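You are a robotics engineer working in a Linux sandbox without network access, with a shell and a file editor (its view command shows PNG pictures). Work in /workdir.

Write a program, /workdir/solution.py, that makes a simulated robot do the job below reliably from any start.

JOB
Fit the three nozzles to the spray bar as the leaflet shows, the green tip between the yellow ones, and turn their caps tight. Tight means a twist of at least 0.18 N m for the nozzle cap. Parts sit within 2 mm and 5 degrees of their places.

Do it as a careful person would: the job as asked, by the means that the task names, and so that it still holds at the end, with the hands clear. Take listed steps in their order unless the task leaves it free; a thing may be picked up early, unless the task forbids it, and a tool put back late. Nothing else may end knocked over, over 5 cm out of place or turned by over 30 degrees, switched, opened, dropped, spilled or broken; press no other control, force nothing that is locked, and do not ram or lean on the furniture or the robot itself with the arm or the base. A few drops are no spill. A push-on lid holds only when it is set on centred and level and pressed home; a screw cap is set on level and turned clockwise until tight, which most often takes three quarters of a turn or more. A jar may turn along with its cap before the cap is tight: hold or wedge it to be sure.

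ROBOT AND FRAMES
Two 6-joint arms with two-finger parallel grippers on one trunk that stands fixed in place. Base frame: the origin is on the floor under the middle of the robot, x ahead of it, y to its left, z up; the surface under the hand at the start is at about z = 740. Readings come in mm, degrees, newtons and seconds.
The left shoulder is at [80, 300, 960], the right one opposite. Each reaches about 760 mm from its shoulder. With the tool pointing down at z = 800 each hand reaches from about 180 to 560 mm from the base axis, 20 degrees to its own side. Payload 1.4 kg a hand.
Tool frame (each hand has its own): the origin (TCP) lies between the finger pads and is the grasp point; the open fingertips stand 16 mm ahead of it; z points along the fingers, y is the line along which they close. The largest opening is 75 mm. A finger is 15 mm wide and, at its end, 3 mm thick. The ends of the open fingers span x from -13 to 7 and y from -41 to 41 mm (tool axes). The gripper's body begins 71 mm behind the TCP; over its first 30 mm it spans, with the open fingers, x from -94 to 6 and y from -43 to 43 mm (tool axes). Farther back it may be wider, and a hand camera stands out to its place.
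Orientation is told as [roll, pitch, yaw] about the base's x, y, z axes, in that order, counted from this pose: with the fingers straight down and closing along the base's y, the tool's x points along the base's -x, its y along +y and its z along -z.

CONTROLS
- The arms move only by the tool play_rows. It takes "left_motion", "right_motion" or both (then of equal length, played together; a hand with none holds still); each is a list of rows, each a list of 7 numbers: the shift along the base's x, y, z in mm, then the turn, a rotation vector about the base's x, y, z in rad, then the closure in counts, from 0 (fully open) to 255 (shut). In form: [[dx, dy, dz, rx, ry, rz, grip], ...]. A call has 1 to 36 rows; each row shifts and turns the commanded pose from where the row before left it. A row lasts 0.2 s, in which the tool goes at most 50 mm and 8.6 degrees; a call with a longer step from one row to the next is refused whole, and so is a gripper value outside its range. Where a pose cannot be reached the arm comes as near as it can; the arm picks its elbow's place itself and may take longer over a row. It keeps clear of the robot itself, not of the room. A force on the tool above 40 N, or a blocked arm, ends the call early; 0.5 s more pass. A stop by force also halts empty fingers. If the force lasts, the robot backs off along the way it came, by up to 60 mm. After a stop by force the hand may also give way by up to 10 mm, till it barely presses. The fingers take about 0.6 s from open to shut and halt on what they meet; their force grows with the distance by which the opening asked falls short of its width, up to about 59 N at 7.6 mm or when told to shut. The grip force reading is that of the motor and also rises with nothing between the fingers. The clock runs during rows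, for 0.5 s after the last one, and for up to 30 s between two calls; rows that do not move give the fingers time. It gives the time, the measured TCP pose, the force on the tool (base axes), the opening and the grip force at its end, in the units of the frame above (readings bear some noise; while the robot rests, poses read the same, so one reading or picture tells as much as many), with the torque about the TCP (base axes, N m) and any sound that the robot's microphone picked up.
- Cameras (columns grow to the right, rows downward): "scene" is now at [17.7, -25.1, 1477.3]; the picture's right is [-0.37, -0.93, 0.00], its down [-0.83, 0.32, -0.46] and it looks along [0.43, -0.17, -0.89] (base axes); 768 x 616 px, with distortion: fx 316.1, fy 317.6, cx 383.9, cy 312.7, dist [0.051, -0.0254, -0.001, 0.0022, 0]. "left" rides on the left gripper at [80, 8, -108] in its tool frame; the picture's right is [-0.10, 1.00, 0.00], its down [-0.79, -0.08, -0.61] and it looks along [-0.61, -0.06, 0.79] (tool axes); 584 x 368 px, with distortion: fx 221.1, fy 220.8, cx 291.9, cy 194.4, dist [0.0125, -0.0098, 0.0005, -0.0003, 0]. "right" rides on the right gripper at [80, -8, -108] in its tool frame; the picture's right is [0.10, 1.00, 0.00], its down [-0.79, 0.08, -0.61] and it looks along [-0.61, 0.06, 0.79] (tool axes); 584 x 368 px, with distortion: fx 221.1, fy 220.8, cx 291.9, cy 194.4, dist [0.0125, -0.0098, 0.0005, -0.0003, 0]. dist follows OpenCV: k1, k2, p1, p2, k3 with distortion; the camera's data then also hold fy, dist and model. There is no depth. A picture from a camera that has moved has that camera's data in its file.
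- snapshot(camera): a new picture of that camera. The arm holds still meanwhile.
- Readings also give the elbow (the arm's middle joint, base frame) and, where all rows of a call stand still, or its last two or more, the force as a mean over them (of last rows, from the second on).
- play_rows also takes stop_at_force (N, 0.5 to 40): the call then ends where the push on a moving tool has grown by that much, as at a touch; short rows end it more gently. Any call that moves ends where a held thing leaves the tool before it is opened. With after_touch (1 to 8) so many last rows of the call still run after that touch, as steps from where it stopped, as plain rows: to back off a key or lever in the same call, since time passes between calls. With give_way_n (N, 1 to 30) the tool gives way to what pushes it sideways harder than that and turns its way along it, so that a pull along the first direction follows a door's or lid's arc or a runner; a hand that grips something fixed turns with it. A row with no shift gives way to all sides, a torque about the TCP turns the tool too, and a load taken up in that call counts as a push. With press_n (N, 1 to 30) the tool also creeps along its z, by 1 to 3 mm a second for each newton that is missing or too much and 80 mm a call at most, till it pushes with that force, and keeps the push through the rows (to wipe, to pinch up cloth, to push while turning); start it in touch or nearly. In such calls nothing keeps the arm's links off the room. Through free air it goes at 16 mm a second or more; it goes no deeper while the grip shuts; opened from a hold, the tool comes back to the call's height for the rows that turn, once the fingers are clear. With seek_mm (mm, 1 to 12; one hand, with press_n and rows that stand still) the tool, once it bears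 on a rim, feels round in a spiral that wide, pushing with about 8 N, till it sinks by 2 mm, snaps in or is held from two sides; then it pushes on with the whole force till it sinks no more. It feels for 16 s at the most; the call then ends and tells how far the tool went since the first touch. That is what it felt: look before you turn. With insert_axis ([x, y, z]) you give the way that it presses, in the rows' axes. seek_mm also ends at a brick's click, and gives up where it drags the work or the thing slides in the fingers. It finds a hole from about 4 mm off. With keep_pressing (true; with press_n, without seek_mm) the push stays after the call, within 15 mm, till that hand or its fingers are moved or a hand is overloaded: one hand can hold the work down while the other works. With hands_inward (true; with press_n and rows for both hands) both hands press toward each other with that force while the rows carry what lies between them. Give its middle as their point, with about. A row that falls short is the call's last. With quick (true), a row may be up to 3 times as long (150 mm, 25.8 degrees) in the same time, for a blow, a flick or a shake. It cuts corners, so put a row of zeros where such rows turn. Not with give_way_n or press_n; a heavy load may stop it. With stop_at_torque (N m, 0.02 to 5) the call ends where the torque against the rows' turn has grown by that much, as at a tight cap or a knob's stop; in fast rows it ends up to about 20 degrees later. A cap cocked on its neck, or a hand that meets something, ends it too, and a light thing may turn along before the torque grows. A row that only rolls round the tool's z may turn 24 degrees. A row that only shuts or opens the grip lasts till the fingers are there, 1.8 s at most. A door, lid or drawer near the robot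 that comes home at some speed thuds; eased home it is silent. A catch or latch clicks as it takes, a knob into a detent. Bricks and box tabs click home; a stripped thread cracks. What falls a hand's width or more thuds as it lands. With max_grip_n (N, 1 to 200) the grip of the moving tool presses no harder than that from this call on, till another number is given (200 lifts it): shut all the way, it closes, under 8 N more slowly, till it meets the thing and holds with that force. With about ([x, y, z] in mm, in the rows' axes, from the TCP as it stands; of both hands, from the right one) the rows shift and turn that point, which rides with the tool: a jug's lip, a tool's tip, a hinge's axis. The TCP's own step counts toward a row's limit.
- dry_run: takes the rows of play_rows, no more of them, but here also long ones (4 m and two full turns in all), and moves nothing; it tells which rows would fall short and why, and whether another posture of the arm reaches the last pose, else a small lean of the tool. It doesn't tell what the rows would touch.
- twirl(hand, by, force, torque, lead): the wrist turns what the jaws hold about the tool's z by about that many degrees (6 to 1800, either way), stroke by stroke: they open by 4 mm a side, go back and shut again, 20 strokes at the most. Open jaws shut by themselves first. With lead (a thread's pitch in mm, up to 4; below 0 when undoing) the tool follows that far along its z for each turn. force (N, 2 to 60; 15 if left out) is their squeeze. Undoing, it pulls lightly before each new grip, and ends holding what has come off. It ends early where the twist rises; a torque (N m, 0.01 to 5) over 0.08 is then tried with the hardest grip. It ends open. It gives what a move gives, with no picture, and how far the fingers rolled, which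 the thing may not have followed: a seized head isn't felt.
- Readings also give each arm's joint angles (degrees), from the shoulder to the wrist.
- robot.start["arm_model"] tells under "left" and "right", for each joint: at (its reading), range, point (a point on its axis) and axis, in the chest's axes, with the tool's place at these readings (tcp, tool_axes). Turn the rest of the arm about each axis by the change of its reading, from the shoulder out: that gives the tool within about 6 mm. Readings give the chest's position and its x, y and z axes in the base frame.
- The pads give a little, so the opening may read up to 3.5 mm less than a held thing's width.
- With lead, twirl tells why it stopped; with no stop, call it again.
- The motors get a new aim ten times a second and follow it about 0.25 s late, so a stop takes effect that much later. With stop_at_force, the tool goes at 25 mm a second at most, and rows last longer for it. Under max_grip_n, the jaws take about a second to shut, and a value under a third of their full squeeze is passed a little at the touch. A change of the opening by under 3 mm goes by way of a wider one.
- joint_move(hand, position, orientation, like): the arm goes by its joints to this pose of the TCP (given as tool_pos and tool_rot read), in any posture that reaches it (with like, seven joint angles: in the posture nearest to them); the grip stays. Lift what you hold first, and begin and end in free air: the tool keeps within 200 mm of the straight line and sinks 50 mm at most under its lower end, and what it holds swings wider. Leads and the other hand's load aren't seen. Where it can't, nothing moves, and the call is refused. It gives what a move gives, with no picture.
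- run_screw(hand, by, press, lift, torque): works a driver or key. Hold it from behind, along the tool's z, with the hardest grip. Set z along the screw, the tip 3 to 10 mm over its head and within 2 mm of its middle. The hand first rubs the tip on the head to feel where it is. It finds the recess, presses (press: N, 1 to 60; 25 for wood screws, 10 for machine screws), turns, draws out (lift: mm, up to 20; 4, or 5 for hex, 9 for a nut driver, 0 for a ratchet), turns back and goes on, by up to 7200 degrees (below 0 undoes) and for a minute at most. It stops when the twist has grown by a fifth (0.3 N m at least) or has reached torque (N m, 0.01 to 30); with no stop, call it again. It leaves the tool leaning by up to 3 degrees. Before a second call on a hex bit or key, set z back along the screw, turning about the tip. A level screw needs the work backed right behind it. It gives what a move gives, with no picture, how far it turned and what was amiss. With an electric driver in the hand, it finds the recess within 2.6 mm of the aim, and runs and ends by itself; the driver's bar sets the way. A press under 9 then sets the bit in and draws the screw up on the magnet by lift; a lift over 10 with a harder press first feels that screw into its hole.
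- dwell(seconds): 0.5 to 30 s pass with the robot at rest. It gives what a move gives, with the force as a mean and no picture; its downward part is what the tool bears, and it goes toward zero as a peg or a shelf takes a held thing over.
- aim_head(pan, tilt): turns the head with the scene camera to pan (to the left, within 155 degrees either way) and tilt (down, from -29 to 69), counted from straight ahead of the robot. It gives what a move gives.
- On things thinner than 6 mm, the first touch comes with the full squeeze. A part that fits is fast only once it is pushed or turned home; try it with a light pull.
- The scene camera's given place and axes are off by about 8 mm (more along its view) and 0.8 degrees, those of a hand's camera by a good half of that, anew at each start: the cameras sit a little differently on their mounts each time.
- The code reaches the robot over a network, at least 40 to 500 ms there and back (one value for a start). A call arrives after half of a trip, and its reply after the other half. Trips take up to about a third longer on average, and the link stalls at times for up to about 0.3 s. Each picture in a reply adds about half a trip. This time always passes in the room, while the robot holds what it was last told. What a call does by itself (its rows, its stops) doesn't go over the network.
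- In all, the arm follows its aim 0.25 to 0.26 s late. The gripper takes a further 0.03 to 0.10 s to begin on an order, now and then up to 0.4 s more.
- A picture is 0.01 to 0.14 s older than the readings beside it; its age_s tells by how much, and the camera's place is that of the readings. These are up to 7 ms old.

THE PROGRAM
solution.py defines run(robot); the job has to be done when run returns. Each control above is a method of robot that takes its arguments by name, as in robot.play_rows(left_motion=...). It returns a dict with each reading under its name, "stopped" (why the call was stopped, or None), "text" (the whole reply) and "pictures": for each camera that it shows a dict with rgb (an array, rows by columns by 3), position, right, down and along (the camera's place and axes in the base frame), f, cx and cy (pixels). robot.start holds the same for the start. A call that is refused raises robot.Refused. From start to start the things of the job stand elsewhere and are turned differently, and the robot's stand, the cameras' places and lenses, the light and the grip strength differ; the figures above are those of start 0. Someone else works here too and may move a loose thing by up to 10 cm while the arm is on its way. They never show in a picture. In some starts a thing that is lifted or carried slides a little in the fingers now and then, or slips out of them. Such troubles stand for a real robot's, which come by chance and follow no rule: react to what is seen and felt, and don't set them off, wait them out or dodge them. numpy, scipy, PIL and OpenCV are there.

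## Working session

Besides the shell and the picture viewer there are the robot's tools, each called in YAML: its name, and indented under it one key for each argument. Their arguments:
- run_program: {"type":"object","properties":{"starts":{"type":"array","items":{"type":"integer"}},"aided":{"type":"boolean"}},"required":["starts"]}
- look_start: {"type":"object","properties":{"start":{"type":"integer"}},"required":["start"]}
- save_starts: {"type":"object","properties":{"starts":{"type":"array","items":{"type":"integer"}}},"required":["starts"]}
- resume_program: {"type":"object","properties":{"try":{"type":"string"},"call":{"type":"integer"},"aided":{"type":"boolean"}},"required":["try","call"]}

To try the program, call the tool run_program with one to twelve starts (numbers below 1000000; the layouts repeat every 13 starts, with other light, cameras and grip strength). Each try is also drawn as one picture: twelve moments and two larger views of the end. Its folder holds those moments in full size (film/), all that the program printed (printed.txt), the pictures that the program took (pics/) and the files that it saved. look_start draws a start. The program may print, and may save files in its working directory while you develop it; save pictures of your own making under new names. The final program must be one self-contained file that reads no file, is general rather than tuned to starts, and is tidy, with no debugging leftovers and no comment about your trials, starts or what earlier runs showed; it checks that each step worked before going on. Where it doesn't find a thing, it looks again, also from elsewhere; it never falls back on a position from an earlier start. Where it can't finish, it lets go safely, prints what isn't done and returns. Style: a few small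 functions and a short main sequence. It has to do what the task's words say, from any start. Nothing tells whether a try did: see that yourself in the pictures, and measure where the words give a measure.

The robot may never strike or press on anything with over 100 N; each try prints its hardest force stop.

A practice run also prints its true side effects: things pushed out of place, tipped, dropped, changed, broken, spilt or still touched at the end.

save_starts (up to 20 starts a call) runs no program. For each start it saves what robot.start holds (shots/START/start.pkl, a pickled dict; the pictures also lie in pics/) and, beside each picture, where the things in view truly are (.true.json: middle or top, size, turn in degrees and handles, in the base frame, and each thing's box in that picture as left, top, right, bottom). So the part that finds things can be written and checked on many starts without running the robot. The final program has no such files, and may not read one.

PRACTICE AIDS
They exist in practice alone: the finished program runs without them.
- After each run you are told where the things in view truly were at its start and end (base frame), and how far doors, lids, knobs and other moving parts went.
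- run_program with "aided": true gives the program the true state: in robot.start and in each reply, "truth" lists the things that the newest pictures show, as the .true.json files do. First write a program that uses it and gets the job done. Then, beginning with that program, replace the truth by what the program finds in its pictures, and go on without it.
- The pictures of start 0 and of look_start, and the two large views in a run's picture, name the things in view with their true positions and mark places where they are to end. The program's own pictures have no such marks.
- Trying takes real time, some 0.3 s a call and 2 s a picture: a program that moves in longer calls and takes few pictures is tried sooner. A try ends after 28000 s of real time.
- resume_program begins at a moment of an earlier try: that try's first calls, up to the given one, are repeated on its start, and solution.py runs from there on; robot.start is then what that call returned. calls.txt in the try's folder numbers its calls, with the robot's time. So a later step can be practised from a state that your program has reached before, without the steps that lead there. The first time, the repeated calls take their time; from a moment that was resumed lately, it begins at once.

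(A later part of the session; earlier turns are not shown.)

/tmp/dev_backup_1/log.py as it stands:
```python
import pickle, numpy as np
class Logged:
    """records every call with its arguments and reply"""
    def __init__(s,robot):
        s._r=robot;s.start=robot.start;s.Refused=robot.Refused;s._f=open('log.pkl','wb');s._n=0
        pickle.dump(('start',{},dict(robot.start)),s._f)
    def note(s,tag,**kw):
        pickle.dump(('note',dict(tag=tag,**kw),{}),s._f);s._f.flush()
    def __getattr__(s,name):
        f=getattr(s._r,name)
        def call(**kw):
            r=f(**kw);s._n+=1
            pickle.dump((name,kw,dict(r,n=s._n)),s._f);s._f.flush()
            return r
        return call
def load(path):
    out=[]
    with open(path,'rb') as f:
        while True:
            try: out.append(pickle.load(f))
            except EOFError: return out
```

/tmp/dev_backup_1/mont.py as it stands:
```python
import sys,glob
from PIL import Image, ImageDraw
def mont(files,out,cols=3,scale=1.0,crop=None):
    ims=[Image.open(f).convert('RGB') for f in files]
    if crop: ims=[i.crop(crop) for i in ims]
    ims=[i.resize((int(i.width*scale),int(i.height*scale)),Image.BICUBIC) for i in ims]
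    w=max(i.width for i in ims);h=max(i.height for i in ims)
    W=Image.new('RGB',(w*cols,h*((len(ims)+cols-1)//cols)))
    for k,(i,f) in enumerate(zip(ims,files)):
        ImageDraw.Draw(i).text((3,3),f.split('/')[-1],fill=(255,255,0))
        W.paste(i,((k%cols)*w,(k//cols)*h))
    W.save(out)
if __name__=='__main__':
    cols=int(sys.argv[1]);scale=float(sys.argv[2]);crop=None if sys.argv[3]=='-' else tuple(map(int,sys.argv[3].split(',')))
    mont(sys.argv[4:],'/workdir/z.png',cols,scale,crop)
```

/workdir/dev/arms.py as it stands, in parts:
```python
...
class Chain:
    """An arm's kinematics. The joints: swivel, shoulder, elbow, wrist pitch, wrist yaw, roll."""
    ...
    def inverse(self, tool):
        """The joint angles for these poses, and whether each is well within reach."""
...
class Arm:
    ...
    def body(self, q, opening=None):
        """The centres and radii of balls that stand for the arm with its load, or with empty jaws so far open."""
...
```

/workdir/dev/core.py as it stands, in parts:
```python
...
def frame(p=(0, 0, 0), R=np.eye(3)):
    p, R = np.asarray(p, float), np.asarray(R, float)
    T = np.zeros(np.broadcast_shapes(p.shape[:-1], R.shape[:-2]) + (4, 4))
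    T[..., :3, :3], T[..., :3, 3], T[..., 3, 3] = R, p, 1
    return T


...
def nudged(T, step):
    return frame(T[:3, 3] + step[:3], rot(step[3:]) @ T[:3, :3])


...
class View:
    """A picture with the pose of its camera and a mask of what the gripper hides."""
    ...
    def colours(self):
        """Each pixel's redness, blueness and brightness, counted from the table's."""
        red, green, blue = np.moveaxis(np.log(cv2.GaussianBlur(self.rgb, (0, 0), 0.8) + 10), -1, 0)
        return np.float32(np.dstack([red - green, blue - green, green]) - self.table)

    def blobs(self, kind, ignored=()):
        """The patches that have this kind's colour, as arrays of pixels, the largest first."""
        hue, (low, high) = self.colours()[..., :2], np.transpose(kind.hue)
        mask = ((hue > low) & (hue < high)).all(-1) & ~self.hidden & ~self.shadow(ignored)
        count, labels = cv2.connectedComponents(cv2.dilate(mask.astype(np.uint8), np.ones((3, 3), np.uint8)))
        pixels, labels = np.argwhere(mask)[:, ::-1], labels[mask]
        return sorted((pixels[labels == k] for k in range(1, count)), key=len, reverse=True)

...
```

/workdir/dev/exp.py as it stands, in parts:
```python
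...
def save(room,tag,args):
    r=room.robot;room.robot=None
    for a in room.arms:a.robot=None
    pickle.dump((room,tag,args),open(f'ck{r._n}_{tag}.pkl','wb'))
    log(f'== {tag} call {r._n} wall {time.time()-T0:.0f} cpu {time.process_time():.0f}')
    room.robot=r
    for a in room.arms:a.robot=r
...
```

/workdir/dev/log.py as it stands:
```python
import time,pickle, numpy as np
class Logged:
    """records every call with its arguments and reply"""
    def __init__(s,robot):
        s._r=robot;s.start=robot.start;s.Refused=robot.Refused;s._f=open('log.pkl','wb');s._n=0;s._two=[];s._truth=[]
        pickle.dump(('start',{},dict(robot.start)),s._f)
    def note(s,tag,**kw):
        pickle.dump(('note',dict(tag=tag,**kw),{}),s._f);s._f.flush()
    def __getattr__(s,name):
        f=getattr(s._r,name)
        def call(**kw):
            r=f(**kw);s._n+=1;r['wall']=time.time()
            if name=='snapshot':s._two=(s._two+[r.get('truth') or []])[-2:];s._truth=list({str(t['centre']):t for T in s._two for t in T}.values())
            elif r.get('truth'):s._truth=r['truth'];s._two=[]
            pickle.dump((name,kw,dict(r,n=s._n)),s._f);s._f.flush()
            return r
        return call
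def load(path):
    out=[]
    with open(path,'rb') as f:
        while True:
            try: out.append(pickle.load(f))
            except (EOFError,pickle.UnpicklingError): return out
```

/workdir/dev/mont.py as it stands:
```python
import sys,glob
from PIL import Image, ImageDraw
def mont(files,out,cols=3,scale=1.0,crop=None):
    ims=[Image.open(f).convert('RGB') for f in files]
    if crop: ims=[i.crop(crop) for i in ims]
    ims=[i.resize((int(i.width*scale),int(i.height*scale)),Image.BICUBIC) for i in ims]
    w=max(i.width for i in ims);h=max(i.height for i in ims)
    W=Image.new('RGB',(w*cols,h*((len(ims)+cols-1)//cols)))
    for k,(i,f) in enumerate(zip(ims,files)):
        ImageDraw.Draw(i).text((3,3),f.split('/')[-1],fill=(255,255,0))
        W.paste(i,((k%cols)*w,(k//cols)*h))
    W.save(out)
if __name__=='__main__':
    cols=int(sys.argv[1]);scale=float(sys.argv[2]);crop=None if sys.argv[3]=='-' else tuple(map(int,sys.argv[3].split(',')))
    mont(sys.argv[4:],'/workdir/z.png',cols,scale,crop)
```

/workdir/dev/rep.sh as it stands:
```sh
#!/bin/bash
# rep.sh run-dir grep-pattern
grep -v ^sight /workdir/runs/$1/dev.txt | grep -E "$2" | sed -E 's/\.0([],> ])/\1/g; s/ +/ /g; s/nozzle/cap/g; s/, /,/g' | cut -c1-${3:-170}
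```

```bash
cd /workdir; for s in 30 31 37 28 29 38; do grep '^==' runs/018_start$s/dev.txt | tail -1; stat -c '%w %y' runs/018_start$s/dev.txt | cut -c12-19,47-55; done; grep -h '^torque' runs/018*/dev.txt | cut -c1-150
```

```text
== tighten call 527 wall 1383 cpu 97
21:16:33 21:42:26
== recover call 1406 wall 3023 cpu 277
21:16:58 22:07:22
== tighten call 629 wall 1429 cpu 131
21:16:32 21:42:36
== tighten call 650 wall 1450 cpu 131
21:16:30 21:42:44
== tighten call 551 wall 1368 cpu 100
21:17:00 21:43:16
== recover call 495 wall 1094 cpu 134
21:16:32 21:34:46
torque 2 0.24 [-0.04, -0.04, 0.17] 58.9 0, -150.0, 821.0] t0 y-69.0> None []
torque 4 2.17 [-0.1, 0.06, 0.17] 59.1 0, -150.0, 821.0] t0 y-71.0> None []
torque 6 4.23 [0.0, 0.21, 0.34] 59.0 0, -150.0, 821.0] t0 y-73.0> None []
torque 8 5.94 [0.08, 0.33, 0.4] 58.6 0, -150.0, 821.0] t0 y-74.0> None []
torque 10 7.94 [0.18, 0.17, 0.37] 58.9 0, -150.0, 821.0] t0 y-76.0> None []
torque 12 9.63 [0.07, 0.06, 0.36] 58.9 0, -150.0, 821.0] t0 y-78.0> None []
torque 14 11.08 [0.01, 0.09, 0.47] 58.8 0, -150.0, 821.0] t0 y-79.0> None []
torque 16 12.95 [0.05, 0.14, 0.5] 58.7 0, -150.0, 821.0] t0 y-81.0> None []
torque 18 15.08 [0.11, 0.18, 0.59] 58.7 0, -150.0, 821.0] t0 y-83.0> None []
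torque 20 16.74 [0.07, 0.22, 0.62] 58.3 0, -150.0, 821.0] t0 y-84.0> None []
torque 22 18.12 [0.12, 0.15, 0.71] 58.6 0, -150.0, 821.0] t0 y-86.0> None []
torque 24 20.12 [0.12, 0.09, 0.67] 58.7 0, -150.0, 821.0] t0 y-87.0> None []
torque 26 21.39 [0.13, 0.11, 0.85] 58.6 0, -150.0, 821.0] t0 y-88.0> None []
torque 28 23.34 [0.12, 0.1, 0.86] 59.0 0, -150.0, 821.0] t0 y-90.0> None []
torque 30 25.29 [0.06, 0.09, 0.97] 58.8 0, -150.0, 821.0] t0 y-92.0> None []
torque 32 26.98 [0.04, 0.04, 0.91] 58.7 0, -150.0, 821.0] t0 y-92.0> None []
torque 34 28.96 [-0.25, 0.06, 0.92] 58.7 0, -150.0, 821.0] t0 y-93.0> None []
torque 36 30.72 [-0.05, 0.02, 0.86] 58.0 0, -150.0, 821.0] t0 y-94.0> None []
torque 38 32.93 [-0.02, 0.07, 0.84] 58.2 0, -150.0, 821.0] t0 y-94.0> None []
torque 40 34.54 [-0.13, 0.05, 0.87] 57.2 0, -150.0, 821.0] t0 y-95.0> None []
torque 42 37.26 [-0.15, 0.11, 0.84] 56.9 0, -150.0, 821.0] t0 y-95.0> None []
torque 44 38.96 [-0.07, 0.04, 0.8] 56.6 0, -150.0, 821.0] t0 y-96.0> None []
torque 46 40.43 [-0.06, 0.13, 0.99] 55.8 0, -150.0, 821.0] t0 y-96.0> None []
torque 48 42.5 [-0.16, 0.24, 1.15] 56.3 0, -150.0, 821.0] t0 y-97.0> None []
torque 50 44.37 [-0.06, 0.13, 1.04] 56.5 0, -150.0, 821.0] t0 y-98.0> None []
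torque 52 46.17 [-0.01, 0.13, 1.07] 56.1 0, -150.0, 821.0] t0 y-98.0> None []
torque 54 47.73 [0.09, 0.08, 0.03] 55.6 0, -150.0, 821.0] t0 y-99.0> None []
torque 56 49.93 [0.0, 0.07, 0.04] 55.8 , -150.0, 821.0] t0 y-100.0> None []
torque 58 52.62 [0.08, 0.08, 1.26] 56.2 , -150.0, 821.0] t0 y-100.0> None []
```

```bash
cd /workdir; bash dev/rep.sh 018_start31 '.' 175 | grep -v -E 'seen|  pick|^ pick|load' | awk '/plan cap/{f=1} f' | head -90
```

```text
plan cap [ 503.26 -219.41 744.88] -> 0 15.67 right 52.5 50 False
 width 32.7 [ 3.16 -0.08 7.89] <cap [501,-216,748] t0 y22>
 set down 11.51 [335. -50. 751.] -20 5 [1.26 1.1 1.54]
 stands 
== advance call 402 wall 760 cpu 90
inspect cap 1.03 [353.26 -26.04 748.25] [ 0. -0.02 1. ] <cap [352,-25,748] t180 y-99>
plan cap [353.26 -26.04 748.25] -> 0 1.21 left -45 40 True
 width 32.7 [3.47 0.95 9.52] <cap [352,-26,748] t180 y-99>
== insert call 422 wall 799 cpu 97
stations 1.75 -22.5 [544.56 -1.55 896.3 ]
 miss [ 7.45 -6.31 8.21] <yellow [541,110,829] t1 y-101> <cap [547,103,847] t177 y-77>
 miss [-1.5 -0. -5.9] <yellow [540,110,829] t1 y-100> <cap [539,110,833] t179 y-77>
 miss [-1.66 0.47 -3.05] <yellow [539,110,830] t2 y-103> <cap [539,111,835] t179 y-77>
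 miss [-1.86 0.69 -2.24] <yellow [539,110,830] t4 y-98> <cap [539,111,836] t179 y-77>
 miss [-0.94 0.68 -1.46] <yellow [540,110,830] t0 y-99> <cap [539,111,837] t179 y-77>
 down [ 1.42 -0.81 9.75] <yellow [541,110,829] t1 y-100> <cap [542,110,833] t179 y-77>
 miss [ 3.31 -1.36 6.49] <yellow [541,110,829] t1 y-100> <cap [544,106,847] t178 y-77>
 miss [ 0.8 -0.07 -5.87] <yellow [540,110,829] t1 y-100> <cap [540,110,833] t179 y-77>
 down [ 1.68 -0.47 9.66] <yellow [541,110,829] t1 y-101> <cap [541,109,833] t178 y-77>
 miss [ 2.67 -1.63 6.56] <yellow [541,110,829] t1 y-100> <cap [543,105,847] t178 y-77>
 miss [-1.69 0.49 -4.95] <yellow [540,110,829] t1 y-100> <cap [539,111,833] t179 y-77>
 miss [-1.28 0.48 -2.88] <yellow [540,110,829] t0 y-99> <cap [539,111,836] t179 y-77>
 miss [-1.46 0.98 -0.88] <yellow [539,111,830] t4 y-100> <cap [539,111,837] t179 y-77>
 miss [-1.55 0.67 -0.38] <yellow [540,110,830] t0 y-81> <cap [539,111,838] t179 y-77>
 down [ 1.41 -1.12 9.81] <yellow [541,110,829] t0 y-79> <cap [542,109,833] t180 y-77>
 miss [ 0.58 -0.3 -1.42] <yellow [541,109,830] t2 y-79> <cap [541,109,838] t179 y-77>
 miss [ 0.34 -0.55 -0.98] <yellow [540,109,829] t0 y-80> <cap [540,109,838] t179 y-77>
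 down [ 1.21 -0.33 9.54] <yellow [541,109,829] t1 y-84> <cap [541,109,833] t179 y-77>
TROUBLE the cap does not go in
== recover call 481 wall 927 cpu 102
 set down 0.68 [290. -50. 751.] 45 5 [ 7.43 -12.03 0.07]
 stands <cap [297,-58,748] t180 y-111>
== advance call 492 wall 955 cpu 104
inspect cap 1.04 [298.81 -58.39 747.95] [-0.01 -0.02 1. ] <cap [297,-58,748] t180 y-111>
plan cap [298.81 -58.39 747.95] -> 0 1.25 left -60 35 True
 width 33 [ 3.01 -1.88 8.72] <cap [299,-57,748] t180 y-112>
== insert call 512 wall 1000 cpu 111
stations 1.93 -30 [530.46 -0.71 896.3 ]
 miss [ 8.63 -7.07 7.59] <yellow [541,109,829] t1 y-83> <cap [547,101,847] t177 y-81>
 miss [ 0.96 -1.62 -5.58] <yellow [540,110,829] t1 y-87> <cap [541,109,833] t179 y-82>
 miss [-1.23 -0.22 -5.38] <yellow [539,110,829] t1 y-81> <cap [539,111,833] t179 y-82>
 miss [-0.81 -0.13 -4.4 ] <yellow [540,110,829] t0 y-80> <cap [539,111,833] t179 y-81>
 down [ 1.27 -0.62 10.53] <yellow [541,110,829] t1 y-80> <cap [541,110,833] t179 y-82>
 miss [-1.58 1.71 0.42] <yellow [539,110,830] t0 y-81> <cap [539,110,840] t178 y-82>
 miss [-0.52 0.02 -1.83] <yellow [540,110,829] t0 y-79> <cap [540,111,837] t178 y-82>
 down [ 1.04 -0.96 9.68] <yellow [541,110,829] t1 y-82> <cap [541,110,833] t178 y-82>
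 miss [ 0.16 0.61 -1.33] <yellow [541,110,829] t0 y-80> <cap [540,109,838] t178 y-82>
 miss [ 0.32 0.48 -0.78] <yellow [541,110,830] t1 y-81> <cap [541,111,838] t178 y-81>
 down [ 0.48 -1.62 9.84] <yellow [541,109,829] t2 y-85> <cap [541,109,833] t178 y-82>
 miss [ 0.14 -0.98 -1. ] <yellow [540,109,830] t2 y-85> <cap [541,108,839] t178 y-82>
 miss [ 0.45 -0.29 -1.15] <yellow [541,110,830] t1 y-88> <cap [541,110,837] t178 y-82>
 down [ 0.62 -0.88 9.88] <yellow [541,110,829] t1 y-92> <cap [541,109,833] t179 y-82>
TROUBLE the cap does not go in
== recover call 563 wall 1134 cpu 116
TROUBLE the left arm did not get there: it fell short
== recover call 572 wall 1159 cpu 118
 set down 0.69 [290. -50. 751.] 35 5 [ 1.14 -1.1 2.42]
 stands <cap [288,-44,748] t180 y-111>
== advance call 581 wall 1177 cpu 119
inspect cap 1 [ 377.73 -250.59 745.96] [0. 0.01 1. ] <cap [377,-248,748] t0 y-15>
plan cap [ 377.73 -250.59 745.96] -> 1 1.32 right 15 40 True
 width 32.7 [3.17 0.04 9.98] <cap [377,-248,748] t0 y-15>
== insert call 600 wall 1215 cpu 125
stations 2.02 7.5 [570.11 100.21 898.46]
 miss [ 1.24 -0.27 -1.04] <green [540,0,829] t0 y37> <cap [542,-2,840] t1 y-22>
 miss [ 0.59 -0.22 -0.2 ] <green [540,0,829] t0 y37> <cap [541,-1,838] t1 y-22>
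 down [-0.16 0.66 4.32] <green [540,0,829] t0 y37> <cap [540,0,827] t0 y-22>
 seat fit 0.8 105.27 [ 0.03 -0.01 -5.11] [-0.27 1.29]
 seated <green [540,0,829] t0 y37> <cap [540,0,827] t0 y-22>
== advance call 618 wall 1259 cpu 127
inspect cap 1.05 [289.32 -44.17 748.39] [ 0. -0.01 1. ] <cap [288,-44,748] t180 y-111>
plan cap [289.32 -44.17 748.39] -> 0 1.22 left -60 40 True
 width 33 [2.62 0.56 9.57] <cap [288,-45,748] t180 y-111>
== insert call 639 wall 1306 cpu 134
stations 1.75 -22.5 [544.56 -1.55 896.3 ]
 miss [ 8.75 -3.88 10.96] <blue s [540,109,806] t0 y151> <yellow [554,102,833] t23 y-93> <cap [548,105,851] t177 y-74>
 miss [ 5.05 -2.14 1.02] <blue s [540,109,806] t0 y151> <cap [545,107,840] t176 y-74>
 miss [-6. 4.16 -5.85] <blue s [540,109,806] t0 y151> <cap [534,113,833] t179 y-74>
 miss [-1.08 0.54 -3.3 ] <blue s [540,109,806] t0 y151> <cap [538,110,835] t180 y-74>
 down [ 5.24 -2.33 10.38] <blue s [540,109,806] t0 y151> <cap [545,107,833] t178 y-74>
 miss [-0.26 -0.03 -1.7 ] <blue s [540,109,806] t0 y151> <cap [540,109,838] t179 y-74>
 miss [-1.09 -0.36 -0.84] <blue s [540,109,806] t0 y151> <cap [539,109,838] t179 y-74>
 miss [-0.48 -0.56 -0.54] <blue s [540,109,806] t0 y151> <cap [540,108,838] t180 y-74>
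 down [ 6.12 -3.12 10.03] <blue s [540,109,806] t0 y151> <cap [547,106,833] t178 y-74>
 miss [1.68 0.39 0.2 ] <blue s [540,109,806] t0 y151> <cap [541,108,840] t179 y-74>
 miss [ 0.23 -0.64 -0.78] <blue s [540,109,806] t0 y151> <cap [540,109,838] t180 y-74>
 down [ 5.14 -3.11 12.9 ] <blue s [540,109,806] t0 y151> <cap [545,106,833] t177 y-77>
 miss [-0.83 -0.88 0.85] <blue s [540,109,806] t0 y151> <cap [539,107,841] t179 y-77>
 miss [ 0.71 0.64 -0.52] <blue s [540,109,806] t0 y151> <cap [541,110,838] t179 y-77>
 miss [ 1.01 -0.97 -0.92] <blue s [540,109,806] t0 y151> <cap [541,109,838] t179 y-77>
```

```bash
cd /workdir; for s in 29 30; do bash dev/rep.sh 018_start$s 'seated.*cap|tight|stroke.*stopped|TROUBLE|review' 150 | grep -v == | sed -E 's/<(yellow|green|blue s)[^>]*>//g; s/stopped in row//; s/\((left|right) hand\): the torque grew by the//'; done; bash dev/rep.sh 018_start29 '.' 150 | grep -B4 -A3 TROUBLE
```

```text
tighten right 40 82.5 105 inf
TROUBLE the cap is not on its socket
review cap 0 3  <cap [540,-40,827] t0 y119>
tighten right 40 82.5 105 -4.83
 stroke 32.9 52.26 [0.07,0.06,-0.08] [-0.5,0.4,0]  11  amoun ,-40,821] t0 y108>
 stroke 32.9 10.05 [0.16,-0.06,-0.18] [-6.4,-1.7,-2.2]  3  amount ,-40,821] t0 y106>
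 tight  <cap [540,-40,821] t0 y106>
tighten right 40 67.5 105 -5.36
 stroke 32.7 42.29 [0.15,0.01,-0.03] [-0.4,0.4,0]  9  amount 0,-150,821] t0 y-71>
 stroke 32.9 2.81 [0.1,0.09,-0.2] [-4.2,1.8,-2.3]  3  amount 0,-150,821] t0 y-68>
 tight  <cap [540,-150,821] t0 y-68>
tighten right 40 60 105 -5.16
 stroke 32.9 57.08 [0.04,0.1,-0.24] [-1.8,-0.2,1.8]  12  amoun 0,-260,821] t0 y-95>
 stroke 32.9 11.65 [0.07,-0.07,-0.14] [-4.1,1.3,-1.1]  3  amount 0,-260,821] t0 y-99>
 tight  <cap [540,-260,821] t0 y-99>
tighten left 40 22.5 105 -5.77
 stroke 32.8 48.13 [0.1,-0.09,-0.13] [-1.6,1.5,-1]  9  amount 0,10,821] t0 y-61>
 stroke 32.8 7.63 [-0.01,-0.1,-0.27] [-8.2,6.2,-2.5]  3  amount 0,10,821] t0 y-61>
 tight  <cap [540,10,821] t0 y-61>
tighten right 40 75 105 -5.91
 stroke 33.1 46.28 [0.07,-0.05,-0.13] [0.9,0.4,-0.4]  9  amount ,-100,821] t0 y56>
 stroke 33.1 10.57 [0.19,0.05,-0.12] [-4.4,-0.2,-1.6]  3  amount ,-100,821] t0 y54>
 tight  <cap [540,-100,821] t0 y54>
tighten right 40 60 105 -5.09
 stroke 33.1 40.64 [0.06,-0.06,-0.11] [-1,1,-1.2]  8  amount ,-210,821] t0 y38>
 stroke 33.1 2.51 [0.1,-0.07,-0.31] [-6.4,0.4,-1.1]  3  amount ,-210,821] t0 y40>
 tight  <cap [540,-210,821] t0 y41>
 seated <yellow [540,-260,829] t0 y-97> <cap [540,-260,827] t0 y-87>
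== tighten call 425 wall 945 cpu 94
 seat fit 0.95 58 [ 2.47 -2.94 -3.12] [ 1.65 -2.18]
tighten right 40 82.5 105 inf
TROUBLE the cap is not on its socket
== recover call 429 wall 956 cpu 94
== review call 433 wall 961 cpu 94
 seat fit 0.55 74.58 [-0.14 -0.93 -4.22] [ 0.07 -2.36]
```

```bash
cd /workdir; for s in 29 30 37 28; do bash dev/rep.sh 018_start$s 'seated.*cap| tight ' 250 | sed -E 's/<(yellow|green|blue s)[^>]*>//g' | tr '\n' ' '; echo; done;  bash dev/rep.sh 018_start29 'stroke' 250 | sed -n 13,24p | sed -E 's/<(yellow|green|blue s)[^>]*>//g' | cut -c1-110
```

```text
 tight  <cap [540,-40,821] t0 y106>  tight  <cap [540,-150,821] t0 y-68>  tight  <cap [540,-260,821] t0 y-99> 
 tight  <cap [540,10,821] t0 y-61>  tight  <cap [540,-100,821] t0 y54>  tight  <cap [540,-210,821] t0 y41> 
 tight  <cap [540,210,821] t0 y-81>  tight  <cap [540,100,821] t0 y-152>  tight  <cap [540,-10,821] t0 y-109> 
 tight  <cap [540,60,821] t0 y-107>  tight  <cap [540,-50,821] t0 y-90>  tight  <cap [540,-160,821] t0 y7> 
 stroke 32.7 103.63 [-0.03,-0.07,0.07] [-6.1,-2.6,0.6] ,-150,826] t0 y-164>
 stroke 32.7 102.93 [-0.09,0.18,0.08] [-3.9,-3.2,1.4] ,-150,826] t0 y91>
 stroke 32.9 103.24 [0.08,0.03,0.08] [-7.2,-3.6,2.7] 0,-150,825] t0 y-13>
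 stroke 32.7 104.11 [0.18,-0.1,0.08] [-6.5,-4.3,2.2] ,-150,825] t0 y-118>
 stroke 32.7 103.31 [0.06,0.01,0.12] [-4.2,-3,1.2] 0,-150,824] t0 y137>
 stroke 32.9 103.55 [0.12,0.06,0.15] [-5.9,-3.8,3.2] ,-150,823] t0 y32>
 stroke 32.7 103.47 [-0.05,-0.01,0.06] [-5,-3.2,0.5] 0,-150,823] t0 y-72>
 stroke 32.7 103.88 [0.26,-0.01,0.12] [-4.8,-3.2,3.1] ,-150,822] t0 y-178>
 stroke 32.9 103.64 [0.1,-0.09,0.12] [-7,-4.9,0.5] ,-150,822] t0 y78>
 stroke 32.7 103.52 [-0.09,0.07,0.05] [-4.5,-2.9,0.7] 0,-150,821] t0 y-27>
 stroke 32.7 42.29 [0.15,0.01,-0.03] [-0.4,0.4,0] stopped in row 9 (right hand): the torque grew by the amount
 stroke 32.9 2.81 [0.1,0.09,-0.2] [-4.2,1.8,-2.3] stopped in row 3 (right hand): the torque grew by the amount
```

```bash
cd /workdir/dev; cat > capang.py <<'E'
# over-angle of each cap: yaw when set on minus yaw at the end
import sys,re,glob
for d in sys.argv[1:]:
    on={};out=[]
    for l in open(d+'/dev.txt'):
        m=re.findall(r'<nozzle \[[\d.]+, (-?[\d.]+), (82\d)\.0\] t\d+ y(-?[\d.]+)>',l)
        for y,z,a in m:
            y=round(float(y)/10)
            if z=='827' and ('seated' in l or 'review' in l):on[y]=float(a)
            if l.startswith('  tight') and y in on and z=='821':out.append((on.pop(y)-float(a)+180)%360-180)
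    print(d[-11:],out)
E
python3 capang.py ../runs/018_start{28,29,30,37}; python3 - <<'E'
from log import load
L=load('../runs/018_start29/log.pkl')
k=[i for i,(n,kw,r) in enumerate(L) if n=='play_rows' and r['stopped']]
for i in k[2:4]:print(L[i][2]['text'][:700]);print()
E
```

```text
018_start28 [13.0, 17.0, 18.0]
018_start29 [13.0, 8.0, 12.0]
018_start30 [13.0, 14.0, 8.0]
018_start37 [16.0, 14.0, 13.0]
time_s: 1243.0
left_tool_pos: [257.7, 490.5, 989.8]
left_tool_rot: [1.0, -3.8, 41.4]
left_contact_force: [-0.1, -0.3, -0.3]
left_moment: [-0.02, 0.02, 0.03]
left_width: 20.0
left_grip_force: 0.1
left_joint angles: [-43.1, 6.6, 0.0, 94.8, 74.7, 90.8, -1.7]
left_elbow: [97.1, 334.0, 1221.9]
right_tool_pos: [535.3, -145.0, 847.9]
right_tool_rot: [3.6, -45.1, 22.9]
right_contact_force: [-0.4, 0.4, 0.0]
right_moment: [0.15, 0.01, -0.03]
right_width: 32.7
right_grip_force: 21.9
right_joint angles: [15.6, 30.2, 0.0, 107.1, -1.9, 81.2, -5.2]
right_elbow: [207.0, -259.0, 1187.9]
right joints allow a turn about the tool's z of: [120.0, -110.0]
chest position: [-0.2, -0.1, 960.0]
chest axes: [[1.0, 0.0

time_s: 1250.6
left_tool_pos: [257.7, 490.5, 989.8]
left_tool_rot: [1.0, -3.8, 41.4]
left_contact_force: [-0.3, 0.0, -0.2]
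left_moment: [0.0, 0.01, -0.04]
left_width: 20.0
left_grip_force: 0.0
left_joint angles: [-43.1, 6.6, 0.0, 94.8, 74.7, 90.8, -1.7]
left_elbow: [97.1, 334.0, 1221.9]
right_tool_pos: [538.2, -150.0, 846.4]
right_tool_rot: [-3.1, -45.2, 66.4]
right_contact_force: [-4.2, 1.8, -2.3]
right_moment: [0.1, 0.09, -0.2]
right_width: 32.9
right_grip_force: 21.9
right_joint angles: [9.7, 36.6, 0.0, 94.0, 17.7, 55.8, -45.4]
right_elbow: [235.1, -269.9, 1172.0]
right joints allow a turn about the tool's z of: [170.0, -70.0]
chest position: [-0.1, -0.1, 960.0]
chest axes: [[1.0, 0.0, -0
```

```bash
cd /workdir/dev; bash rep.sh 018_start31 'inspect cap' 150; cat > crops.py <<'E'
# crops of the pictures taken in calls a..b around each thing whose name matches
import sys,numpy as np
from PIL import Image,ImageDraw
from log import load
def crops(run,calls,name,near=None,size=36,zoom=5):
    out=[]
    for n,k,r in load(f'/workdir/runs/{run}/log.pkl'):
        if n=='snapshot' and r['n'] in calls and k['camera']!='scene':
            p=r['pictures'][k['camera']]
            import cv2
            from core import View
            import core
            v=View(p)
            from core import KINDS
            v.table=np.median(v.colours()[60:160,200:390],(0,1))
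            kind=[q for q in KINDS if name in q.name][0]
            b=[q.mean(0) for q in v.blobs(kind) if len(q)>30]
            if not b:continue
            u,w=min(b,key=lambda c:np.hypot(*(c-(292,130))))
            im=Image.fromarray(p['rgb']).crop((int(u-size),int(w-size),int(u+size),int(w+size))).rotate(180).resize((2*size*zoom,)*2,Image.BICUBIC)
            ImageDraw.Draw(im).text((2,2),str(r['n']),fill='yellow');out.append(im)
    return out
def sheet(ims,cols=6):
    w,h=ims[0].size;W=Image.new('RGB',(w*min(cols,len(ims)),h*((len(ims)+cols-1)//cols)))
    for k,i in enumerate(ims):W.paste(i,(k%cols*w,k//cols*h))
    W.save('/workdir/z.png')
E
python3 -c "
from crops import *
sheet(crops('018_start31',[*range(365,385),*range(403,420),*range(493,503),*range(582,592),*range(619,630)],'cap',size=32,zoom=4),6)"
```

```text
inspect cap 0.99 [ 503.26 -219.41 744.88] [ 0.01 -0.01 -1. ] <cap [502,-216,748] t0 y22>
inspect cap 1.03 [353.26 -26.04 748.25] [ 0. -0.02 1. ] <cap [352,-25,748] t180 y-99>
inspect cap 1.04 [298.81 -58.39 747.95] [-0.01 -0.02 1. ] <cap [297,-58,748] t180 y-111>
inspect cap 1 [ 377.73 -250.59 745.96] [0. 0.01 1. ] <cap [377,-248,748] t0 y-15>
inspect cap 1.05 [289.32 -44.17 748.39] [ 0. -0.01 1. ] <cap [288,-44,748] t180 y-111>
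inspect cap 1.04 [296.47 -54.2 747.87] [0.01 0. 1. ] <cap [295,-54,748] t180 y-111>
inspect cap 1.05 [ 383.51 -385.93 744.93] [0.01 0. 1. ] 
inspect cap 1.02 [286.23 41.7 745.82] [-0. -0.01 1. ] 
inspect cap 0.97 [298.26 -53.64 748.39] [ 0. -0.03 1. ] 
inspect cap 1.01 [292.5 44.48 747.42] [-0.01 0.02 1. ] 
inspect cap 1.02 [292.34 46.71 747.43] [ 0. -0. 1.] 
inspect cap 1.02 [292.55 48.87 747.1 ] [-0.02 0.02 1. ] 
inspect cap 1.04 [289.86 45.47 747.06] [0.01 0.01 1. ] <cap [287,50,748] t180 y-90>
inspect cap 1.02 [294.52 48.19 748.03] [ 0. -0. 1.] <cap [291,51,748] t180 y-93>
inspect cap 1.03 [291.68 44.06 746.77] [ 0.01 -0. 1. ] 
inspect cap 1.05 [289.8 44.17 747.57] [0.01 0. 1. ] <cap [288,48,748] t180 y-76>
```

View /workdir/z.png

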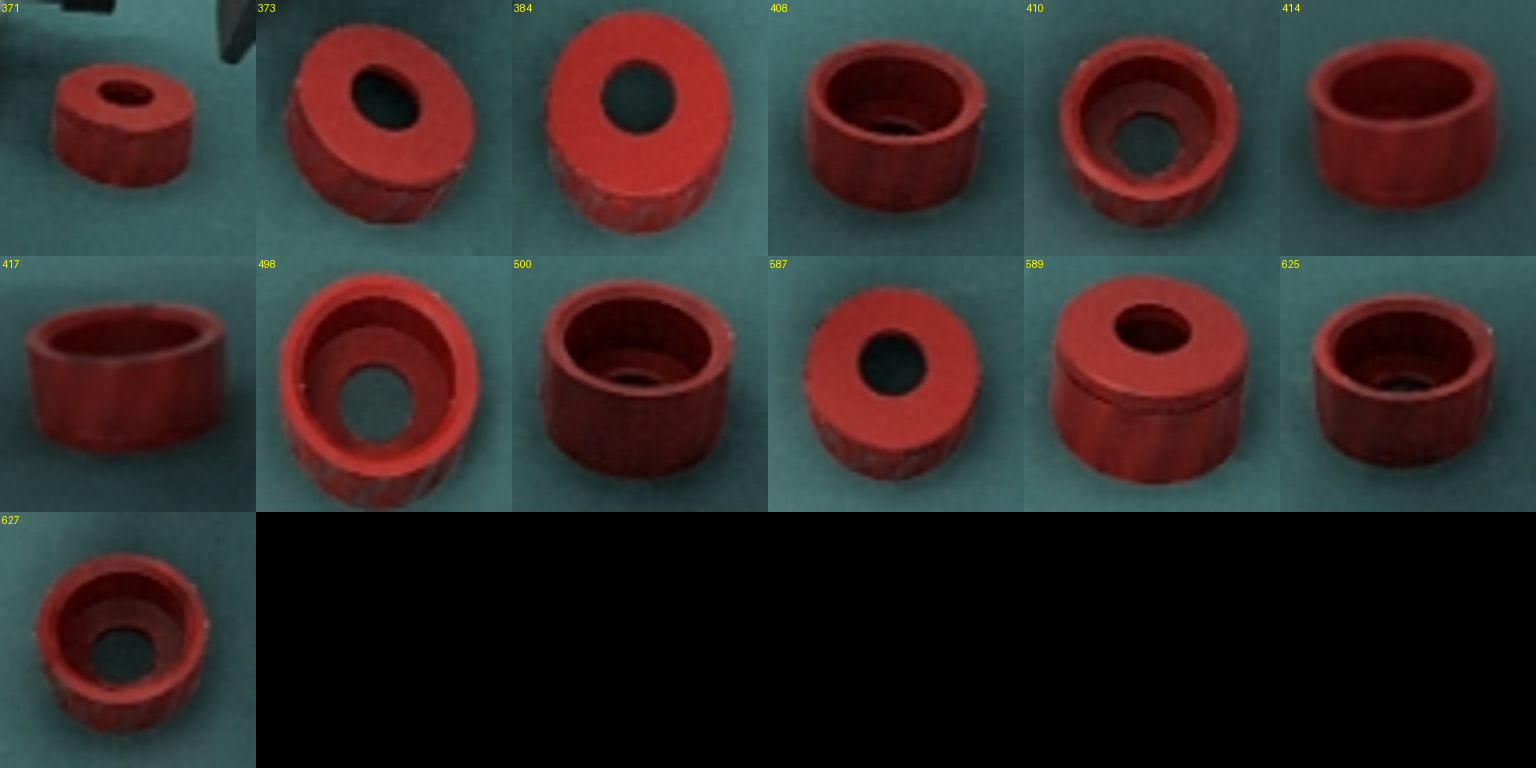

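```bash
cd /workdir/dev; cat > track.py <<'E'
# commanded minus measured pose, call by call
import sys
from job import *
from log import load
def track(run):
    L=load(f'/workdir/runs/{run}/log.pkl');st=L[0][2];ch={s:Chain(st,s) for s in ('left','right')}
    rd=lambda r,s:frame(r[s+'_tool_pos'],Rotation.from_euler('xyz',r[s+'_tool_rot'],degrees=True).as_matrix()@DOWN)
    cmd={s:rd(st,s) for s in ch}
    for n,k,r in L[1:]:
        if n=='play_rows':
            s='left' if 'left_motion' in k else 'right'
            for row in k[s+'_motion']:cmd[s]=nudged(cmd[s],np.array(row[:6]))
            g=gap(rd(r,s),cmd[s]);q=ch[s].inverse(cmd[s])[0]/DEG
            if r['stopped']:cmd[s]=rd(r,s)
            yield r['n'],s,len(k[s+'_motion']),np.r_[g[:3],g[3:]/DEG],q,ch[s].inverse(rd(r,s))[0]/DEG,r
        if n=='joint_move':
            s=k['hand'];cmd[s]=frame(k['position'],Rotation.from_euler('xyz',k['orientation'],degrees=True).as_matrix()@DOWN);g=gap(rd(r,s),cmd[s])
            yield r['n'],s,0,np.r_[g[:3],g[3:]/DEG],ch[s].inverse(cmd[s])[0]/DEG,ch[s].inverse(rd(r,s))[0]/DEG,r
def extra(r):return ' | '.join(l for l in r['text'].split('\n') if not l.startswith(('left_','right_','time_s','chest','head','left joints','right joints')) and l.strip())
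if __name__=='__main__':
    np.set_printoptions(precision=0,suppress=True,linewidth=200)
    for n,s,m,g,q,qm,r in track(sys.argv[1]):
        if any(int(a)<=n<=int(b) for a,b in zip(sys.argv[2::2],sys.argv[3::2])):print(n,s[0],m,g.round(),q.round(),(qm-q).round(),extra(r)[:230])
E
python3 track.py 018_start31 403 426 563 574 | sed 's/\. / /g; s/  */ /g'
```

```text
403 r 17 [ 1 -3 -4 -0 0 0.] [-43 7 81 92 -2 -6.] [ 0 1 0 -1 1 -0.] 
406 r 2 [ 1 -1 -4 -0 0 0.] [-43 7 81 92 -2 -6.] [ 0 0 1 -1 0 -0.] 
407 r 16 [ 2 -0 1 0 0 0.] [ 46 23 111 15 8 13.] [-0 0 -0 0 -1 -1.] 
409 r 11 [ 1 -1 1 0 -0 -0.] [ 46 46 67 64 -3 -28.] [-0 -0 0 -0 0 0.] 
411 r 18 [ 2 -2 -1 -0 0 1.] [-43 7 81 92 -2 -6.] [ 0 0 -0 -0 0 -1.] 
412 l 2 [ 1 -4 -5 -0 -0 1.] [43 7 81 93 -0 5.] [-0 -0 1 -1 0 -1.] 
413 l 18 [ 2 -2 -2 -0 1 0.] [-49 26 109 5 -3 -1.] [ 0 1 -1 0 0 -1.] 
415 l 2 [-1 3 -4 0 1 -0.] [-50 29 108 3 -6 -5.] [ 0 0 0 0 1 -0.] 
416 l 6 [ 1 -4 0 -1 0 1.] [-49 33 110 -1 -2 -1.] [-0 1 -1 0 -0 -1.] 
418 l 2 [ -0 2 -11 0 1 -0.] [-50 27 108 5 -8 -8.] [ 0 2 0 -1 1 0.] 
419 l 9 [ 2 -5 2 -1 -0 1.] [-48 35 110 -4 -2 -1.] [-0 0 -1 0 -1 -1.] 
421 l 2 [ 1 -5 1 -1 -0 1.] [-48 35 110 -4 -2 -1.] [-0 0 -1 -0 -0 -1.] 
422 l 6 [ -2 1 -12 1 1 0.] [-49 27 108 5 -3 -1.] [-0 2 -0 -1 -0 -0.] 
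423 l 10 [-0 -1 -1 -1 -0 1.] [-22 34 77 31 0 2.] [-0 -0 0 -1 -0 -1.] 
424 r 2 [ 1 -1 -1 -0 0 0.] [-43 7 81 92 -2 -6.] [ 0 0 -0 -0 0 -0.] 
425 r 20 [-0 -0 -0 -0 0 0.] [34 34 85 3 8 3.] [-0 -0 0 -0 -0 -0.] 
563 l 2 [ -1 -3 -21 -0 1 1.] [-21 35 76 31 4 9.] [-0 3 1 -2 -0 -1.] 
564 l 5 [ -1 -3 -21 -0 1 1.] [-21 35 76 31 4 9.] [-0 3 0 -2 -0 -1.] 
565 l 4 [ 2 -4 -20 -0 1 1.] [-21 34 72 37 3 8.] [-0 2 1 -3 -0 -1.] 
566 r 5 [-1 0 1 -0 0 0.] [37 32 87 4 17 9.] [ 0 -0 -0 0 -0 -0.] 
567 r 2 [-0 -1 1 -0 0 0.] [37 32 87 4 17 9.] [-0 -0 -0 0 -0 -0.] 
568 r 4 [ -0 -2 -12 -1 1 -0.] [37 28 82 13 17 9.] [-0 1 1 -1 -0 -0.] 
569 r 20 [ 1 1 -2 -0 0 0.] [-43 7 81 92 -2 -6.] [ 0 0 0 -0 0 0.] 
570 l 11 [ 5 -6 -8 -1 0 1.] [-57 27 110 8 -0 2.] [ 0 2 -1 -2 0 -1.] 
571 l 6 [ 14 -19 12 -4 -2 1.] [-57 34 111 1 -0 2.] [ 0 0 -2 -3 0 -1.] 
572 l 0 [ 1 0 1 -0 -0 0.] [-56 34 109 -2 -0 1.] [ 0 -0 0 -0 0 0.] 
573 l 5 [ 1 -0 1 -0 -0 0.] [-56 34 109 -2 -0 1.] [ 0 -0 0 -0 0 0.] 
574 l 4 [-2 4 -8 1 0 0.] [-56 27 108 6 -0 1.] [ 0 1 1 -1 -0 -0.] 
```

```bash
cd /workdir/dev; cat > e.py <<'E'
from track import *
np.set_printoptions(precision=1,suppress=True,linewidth=200)
for run in ('018_start31','018_start37','018_start30'):
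  T=list(track(run))
  for side in ('left','right'):
    A=[(n,qm-q) for n,s,m,g,q,qm,r in T if s==side and not r['stopped']]
    print(run,side,end=' ')
    for lo in range(0,1400,200):
        D=np.array([d for n,d in A if lo<=n<lo+200])
        if len(D)>8:print(f'[{lo}: {np.percentile(D[:,1],5):.1f} {np.percentile(D[:,1],95):.1f} / {np.percentile(D[:,3],5):.1f} {np.percentile(D[:,3],95):.1f}]',end=' ')
    print()
  for i,(n,s,m,g,q,qm,r) in enumerate(T):
    if m==0 and run!='018_start30':
        n,s,m,g,q,qm,r=T[i-1];print(n,s[0],m,g.round(),q.round(),(qm-q).round(),r[s+'_contact_force'],extra(r)[:200])
E
python3 e.py | sed 's/\. / /g; s/  */ /g'
```

```text
018_start31 left [0: -0.7 1.7 / -1.0 0.8] [200: -0.2 2.2 / -1.5 1.0] [400: -0.5 2.5 / -2.6 0.2] [600: -0.8 1.9 / -1.9 0.5] [800: -0.1 2.0 / -1.7 -0.0] [1000: -0.5 0.7 / -0.6 0.8] [1200: -0.6 1.7 / -3.0 0.5] 
018_start31 right [0: -0.7 0.4 / -0.8 0.3] [200: -0.9 1.2 / -0.9 1.1] [400: -0.3 1.1 / -0.8 0.4] [600: -0.6 5.8 / -0.6 4.1] [800: -0.5 4.4 / -0.4 5.0] [1000: -1.8 1.0 / -0.8 2.0] [1200: -1.9 1.0 / -0.7 1.0] 
571 l 6 [ 14 -19 12 -4 -2 1.] [-57 34 111 1 -0 2.] [ 0 0 -2 -3 0 -1.] [-0.2, 2.8, 8.3] 
835 r 13 [21 -7 25 1 -2 -2.] [ 21 47 63 45 -9 -17.] [-1 1 -7 4 0 1.] [0.9, 0.4, 5.9] 
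854 r 12 [ 0 3 -1 -4 7 11.] [ 55 22 110 36 29 64.] [ -2 3 -5 4 -6 -13.] [3.3, 0.9, 0.3] right hand out of reach, approached as far as the arm can: row 10 (row 10: the arm would meet the robot's body; short by 1.0 mm and 6.0 degrees)
978 r 12 [20 -0 30 2 -4 -1.] [22 38 83 23 -2 -3.] [-1 -2 -3 -0 -1 -0.] [-1.5, -1.8, 7.8] 
997 l 11 [ 0 -6 -11 7 6 -17.] [-58 8 128 8 -27 -29.] [ 3 3 -5 4 13 17.] [2.0, -2.1, -1.6] left hand out of reach, approached as far as the arm can: row 8 (row 8: the arm would meet the robot's body; short by 2.0 mm and 5.0 degrees)
1041 r 10 [ 2 2 35 1 -1 1.] [ 20 44 69 38 -7 -11.] [-0 -3 -2 4 -1 -0.] [-1.5, -1.6, 13.3] 
1088 r 10 [ 3 2 34 2 -1 0.] [ 19 41 77 30 -15 -25.] [-0 -3 -2 4 -2 0.] [-3.2, -2.5, 13.7] 
1133 r 10 [ 2 2 34 2 -1 0.] [ 19 46 66 42 -11 -18.] [-0 -3 -1 3 -2 0.] [-0.9, -1.0, 13.4] 
1182 r 10 [22 8 33 3 -6 0.] [23 35 93 8 4 2.] [-0 -2 -1 -3 -0 -0.] [-1.0, -1.7, 4.0] 
1405 l 12 [ 1 -9 -15 9 10 -18.] [-57 18 116 26 -26 -47.] [ 2 8 -10 7 9 20.] [2.2, -1.9, 0.7] left hand out of reach, approached as far as the arm can: row 9 (row 9: the arm would meet the robot's body; short by 2.0 mm and 7.0 degrees)
018_start37 left [0: -0.8 1.5 / -0.7 0.9] [200: -0.6 1.9 / -0.5 1.7] [400: -1.4 1.6 / -2.0 0.9] [600: -1.5 0.6 / -2.1 1.2] 
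018_start37 right [0: -0.7 0.4 / -0.5 0.7] [200: -0.8 0.6 / -0.5 1.0] [400: -0.8 1.4 / -0.5 1.3] 
274 r 15 [ 21 -18 6 -2 1 -4.] [ 52 10 127 12 12 19.] [-5 0 -3 5 -0 -1.] [0.6, -1.3, -0.5] right hand out of reach, approached as far as the arm can: row 14 (row 14: the arm would meet the robot's body; short by 30.0 mm and 5.0 degrees)
018_start30 left [0: -1.1 0.7 / -0.5 0.9] [200: -1.3 0.7 / -0.6 1.1] [400: -1.8 0.1 / -2.4 0.4] 
018_start30 right [0: -1.2 1.1 / -1.6 0.6] [200: -0.8 1.3 / -1.4 0.7] [400: -1.6 0.9 / -2.9 0.9] 
```

```bash
cd /workdir/dev; cat > e.py <<'E'
from track import *
np.set_printoptions(precision=1,suppress=True,linewidth=200)
near=[]
for st in (28,29,30,31,37,38):
  run=f'018_start{st}';T=list(track(run));S=load(f'../runs/{run}/log.pkl')[0][2]
  class R:start=S
  for side in ('left','right'):
    arm=Arm(R,side);A=[t for t in T if t[1]==side];D=[]
    for a,b in zip(A,A[1:]):
        dq=b[5]-a[5]
        if b[2]>=7 and not b[6]['stopped'] and 'reach' not in extra(b[6]) and b[6][side+'_tool_pos'][2]>860 and b[0]<450:D.append((dq,b[5]-b[4]))
        P,r=arm.body(b[5]*DEG,40);k=(np.hypot(*P[:,:2].T)-r).argmin();near.append((np.hypot(*P[k,:2])-r[k],'body' in extra(b[6]),st,b[0],k-len(r),P[k].round()))
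    dq,d=np.array(D).transpose(1,0,2)
    up=np.array([np.median(d[dq[:,j]>3,j]) for j in range(6)]);dn=np.array([np.median(d[dq[:,j]<-3,j]) for j in range(6)])
    sd=np.array([1.5*np.median(np.abs(d[:,j]-np.where(dq[:,j]>0,up[j],dn[j]))) for j in range(6)])
    print(st,side[0],'fric',(dn-up)/2,'bias',(dn+up)/2,'sd',sd)
near.sort(key=lambda t:t[0])
for t in [t for t in near if t[1]]+[t for t in near if not t[1]][:8]:print(round(t[0]),*t[1:])
E
python3 e.py | sed 's/\. / /g; s/  */ /g'
```

```text
28 l fric [0.2 0.4 0.3 0.3 0.3 0.2] bias [-0.1 -0.2 0.4 -0.3 -0.1 -0.1] sd [0.1 0.3 0.4 0.4 0.2 0.3]
28 r fric [0.2 0.3 0.4 0.3 0.3 0.1] bias [ 0.1 -0.4 0.6 -0.1 0.1 0.1] sd [0.2 0.5 0.6 0.2 0.4 0.3]
29 l fric [0.2 0.5 0.3 0.4 0.4 0.4] bias [-0.1 0.1 0 -0 -0.2 -0.2] sd [0.1 0.4 0.6 0.5 0.3 0.2]
29 r fric [0.2 0.4 0.4 0.4 0.4 0.3] bias [ 0.2 -0.1 -0 0.3 0.1 0 ] sd [0.2 0.4 0.4 0.3 0.3 0.3]
30 l fric [0.1 0.5 0.4 0.1 0.3 0.2] bias [ 0 -0.2 -0 0.2 -0 0 ] sd [0.2 0.4 0.4 0.3 0.2 0.2]
30 r fric [0.2 0.4 0.5 0.6 0.3 0.2] bias [-0 -0.2 0.2 -0.2 0 -0.1] sd [0.2 0.2 0.7 0.4 0.3 0.3]
31 l fric [0.2 0.1 0.3 0.5 0.4 0.3] bias [-0.1 0.1 0.3 -0.2 0 -0.2] sd [0.3 0.2 0.7 0.3 0.2 0.4]
31 r fric [0.3 0.3 0.3 0.4 0.3 0.1] bias [ 0 0.1 0.5 -0.2 -0 0.1] sd [0.2 0.2 0.3 0.3 0.2 0.2]
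37 l fric [0.4 0.6 0.3 0.5 0.4 0.3] bias [-0.1 0.3 -0.5 0.2 -0.1 -0.2] sd [0.3 0.3 0.8 0.4 0.2 0.2]
37 r fric [0.1 0.2 0.4 0.3 0.2 0.3] bias [ 0.1 -0 0.3 -0 0 0 ] sd [0.1 0.3 0.4 0.3 0.2 0.3]
38 l fric [0.2 0.3 0.5 0.2 0.4 0.3] bias [-0.1 -0.2 0.3 -0 -0 -0.1] sd [0.1 0.4 0.3 0.3 0.4 0.2]
38 r fric [0.2 0.4 0.4 0.2 0.4 0.3] bias [ 0 -0.1 0.1 0.1 0.1 -0.1] sd [0.2 0.4 0.5 0.5 0.3 0.2]
150 True 31 854 -13 [164 -36 872.]
164 True 31 1405 -13 [167 73 869.]
176 True 31 997 -4 [ 185 123 1078.]
197 True 31 624 -5 [ 182 -163 1106.]
198 True 31 928 -5 [ 183 -165 1105.]
201 True 37 274 -5 [ 179 -172 1113.]
144 False 38 16 -8 [ 174 86 1103.]
147 False 30 20 -8 [ 172 97 1117.]
150 False 31 855 -13 [164 -36 872.]
150 False 31 858 -13 [164 -36 872.]
150 False 31 859 -13 [164 -36 872.]
152 False 37 38 -8 [ 182 -87 1097.]
153 False 37 295 -5 [ 178 93 1096.]
156 False 31 345 -8 [ 176 -107 1127.]
```

```bash
cd /workdir/dev; cat > e.py <<'E'
from track import *
import glob,re
near=[]
for run in [f'018_start{st}' for st in (28,29,30,31,37,38)]+['017_start14','016_start22']:
  T=list(track(run));S=load(f'../runs/{run}/log.pkl')[0][2]
  class R:start=S
  arms={s:Arm(R,s) for s in ('left','right')}
  for n,s,m,g,q,qm,r in T:
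    cam=lambda q:arms[s].body(q*DEG,40)[0][-13].round()
    if 'body' in extra(r):print(run[-2:],n,s[0],'goal',cam(q),q.round(),'is',cam(qm),re.findall(r'short by[^)]*',extra(r)))
    elif m>2:near.append((cam(qm)[0],run[-2:],n,s[0],cam(qm),qm.round()))
near.sort(key=lambda t:t[0])
seen=set()
for t in near:
    key=tuple((t[4]/25).round())
    if abs(t[4][1])<420 and key not in seen and len(seen)<14:seen.add(key);print(*t[1:])
E
python3 e.py | sed 's/\. / /g; s/  */ /g'
```

```text
31 624 r goal [ 168 -125 856.] [ 52 13 126 10 8 14.] is [ 179 -131 860.] ['short by 20.0 mm and 3.0 degrees']
31 854 r goal [159 -20 858.] [ 55 22 110 36 29 64.] is [164 -36 872.] ['short by 1.0 mm and 6.0 degrees']
31 928 r goal [ 175 -129 856.] [ 49 13 126 10 8 14.] is [ 181 -131 859.] ['short by 9.0 mm and 1.0 degrees']
31 997 l goal [152 87 858.] [-58 8 128 8 -27 -29.] is [174 114 867.] ['short by 2.0 mm and 5.0 degrees']
31 1405 l goal [148 52 859.] [-57 18 116 26 -26 -47.] is [167 73 869.] ['short by 2.0 mm and 7.0 degrees']
37 274 r goal [ 156 -127 860.] [ 52 10 127 12 12 19.] is [ 174 -135 870.] ['short by 30.0 mm and 5.0 degrees']
31 858 r [164 -36 872.] [ 53 24 105 40 23 51.]
31 1409 l [166 75 907.] [-55 20 104 42 -17 -28.]
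31 1407 l [167 73 869.] [-55 26 106 33 -17 -28.]
28 539 r [ 171 -418 1114.] [-46 6 83 95 -1 -1.]
37 278 r [ 174 -135 871.] [ 47 10 124 17 12 18.]
31 999 l [175 114 867.] [-55 11 123 12 -15 -12.]
28 26 r [ 177 -331 985.] [ -7 10 115 67 1 -7.]
31 5 l [177 328 985.] [ 7 10 115 67 -1 6.]
31 874 l [178 134 842.] [-51 14 128 3 -7 -9.]
31 1058 l [182 20 895.] [-52 20 103 44 -27 -59.]
37 295 l [184 39 851.] [-60 24 109 9 -9 -13.]
14 319 l [184 99 804.] [-52 18 135 -20 -26 -23.]
31 714 r [ 185 -138 858.] [ 46 14 124 12 8 13.]
37 265 r [ 185 -167 800.] [ 46 16 144 -29 1 1.]
```

```bash
cd /workdir; python3 dev/mont.py 2 0.9 - runs/018_start31/film/0[58]*.png
```

```text
(no output)
```

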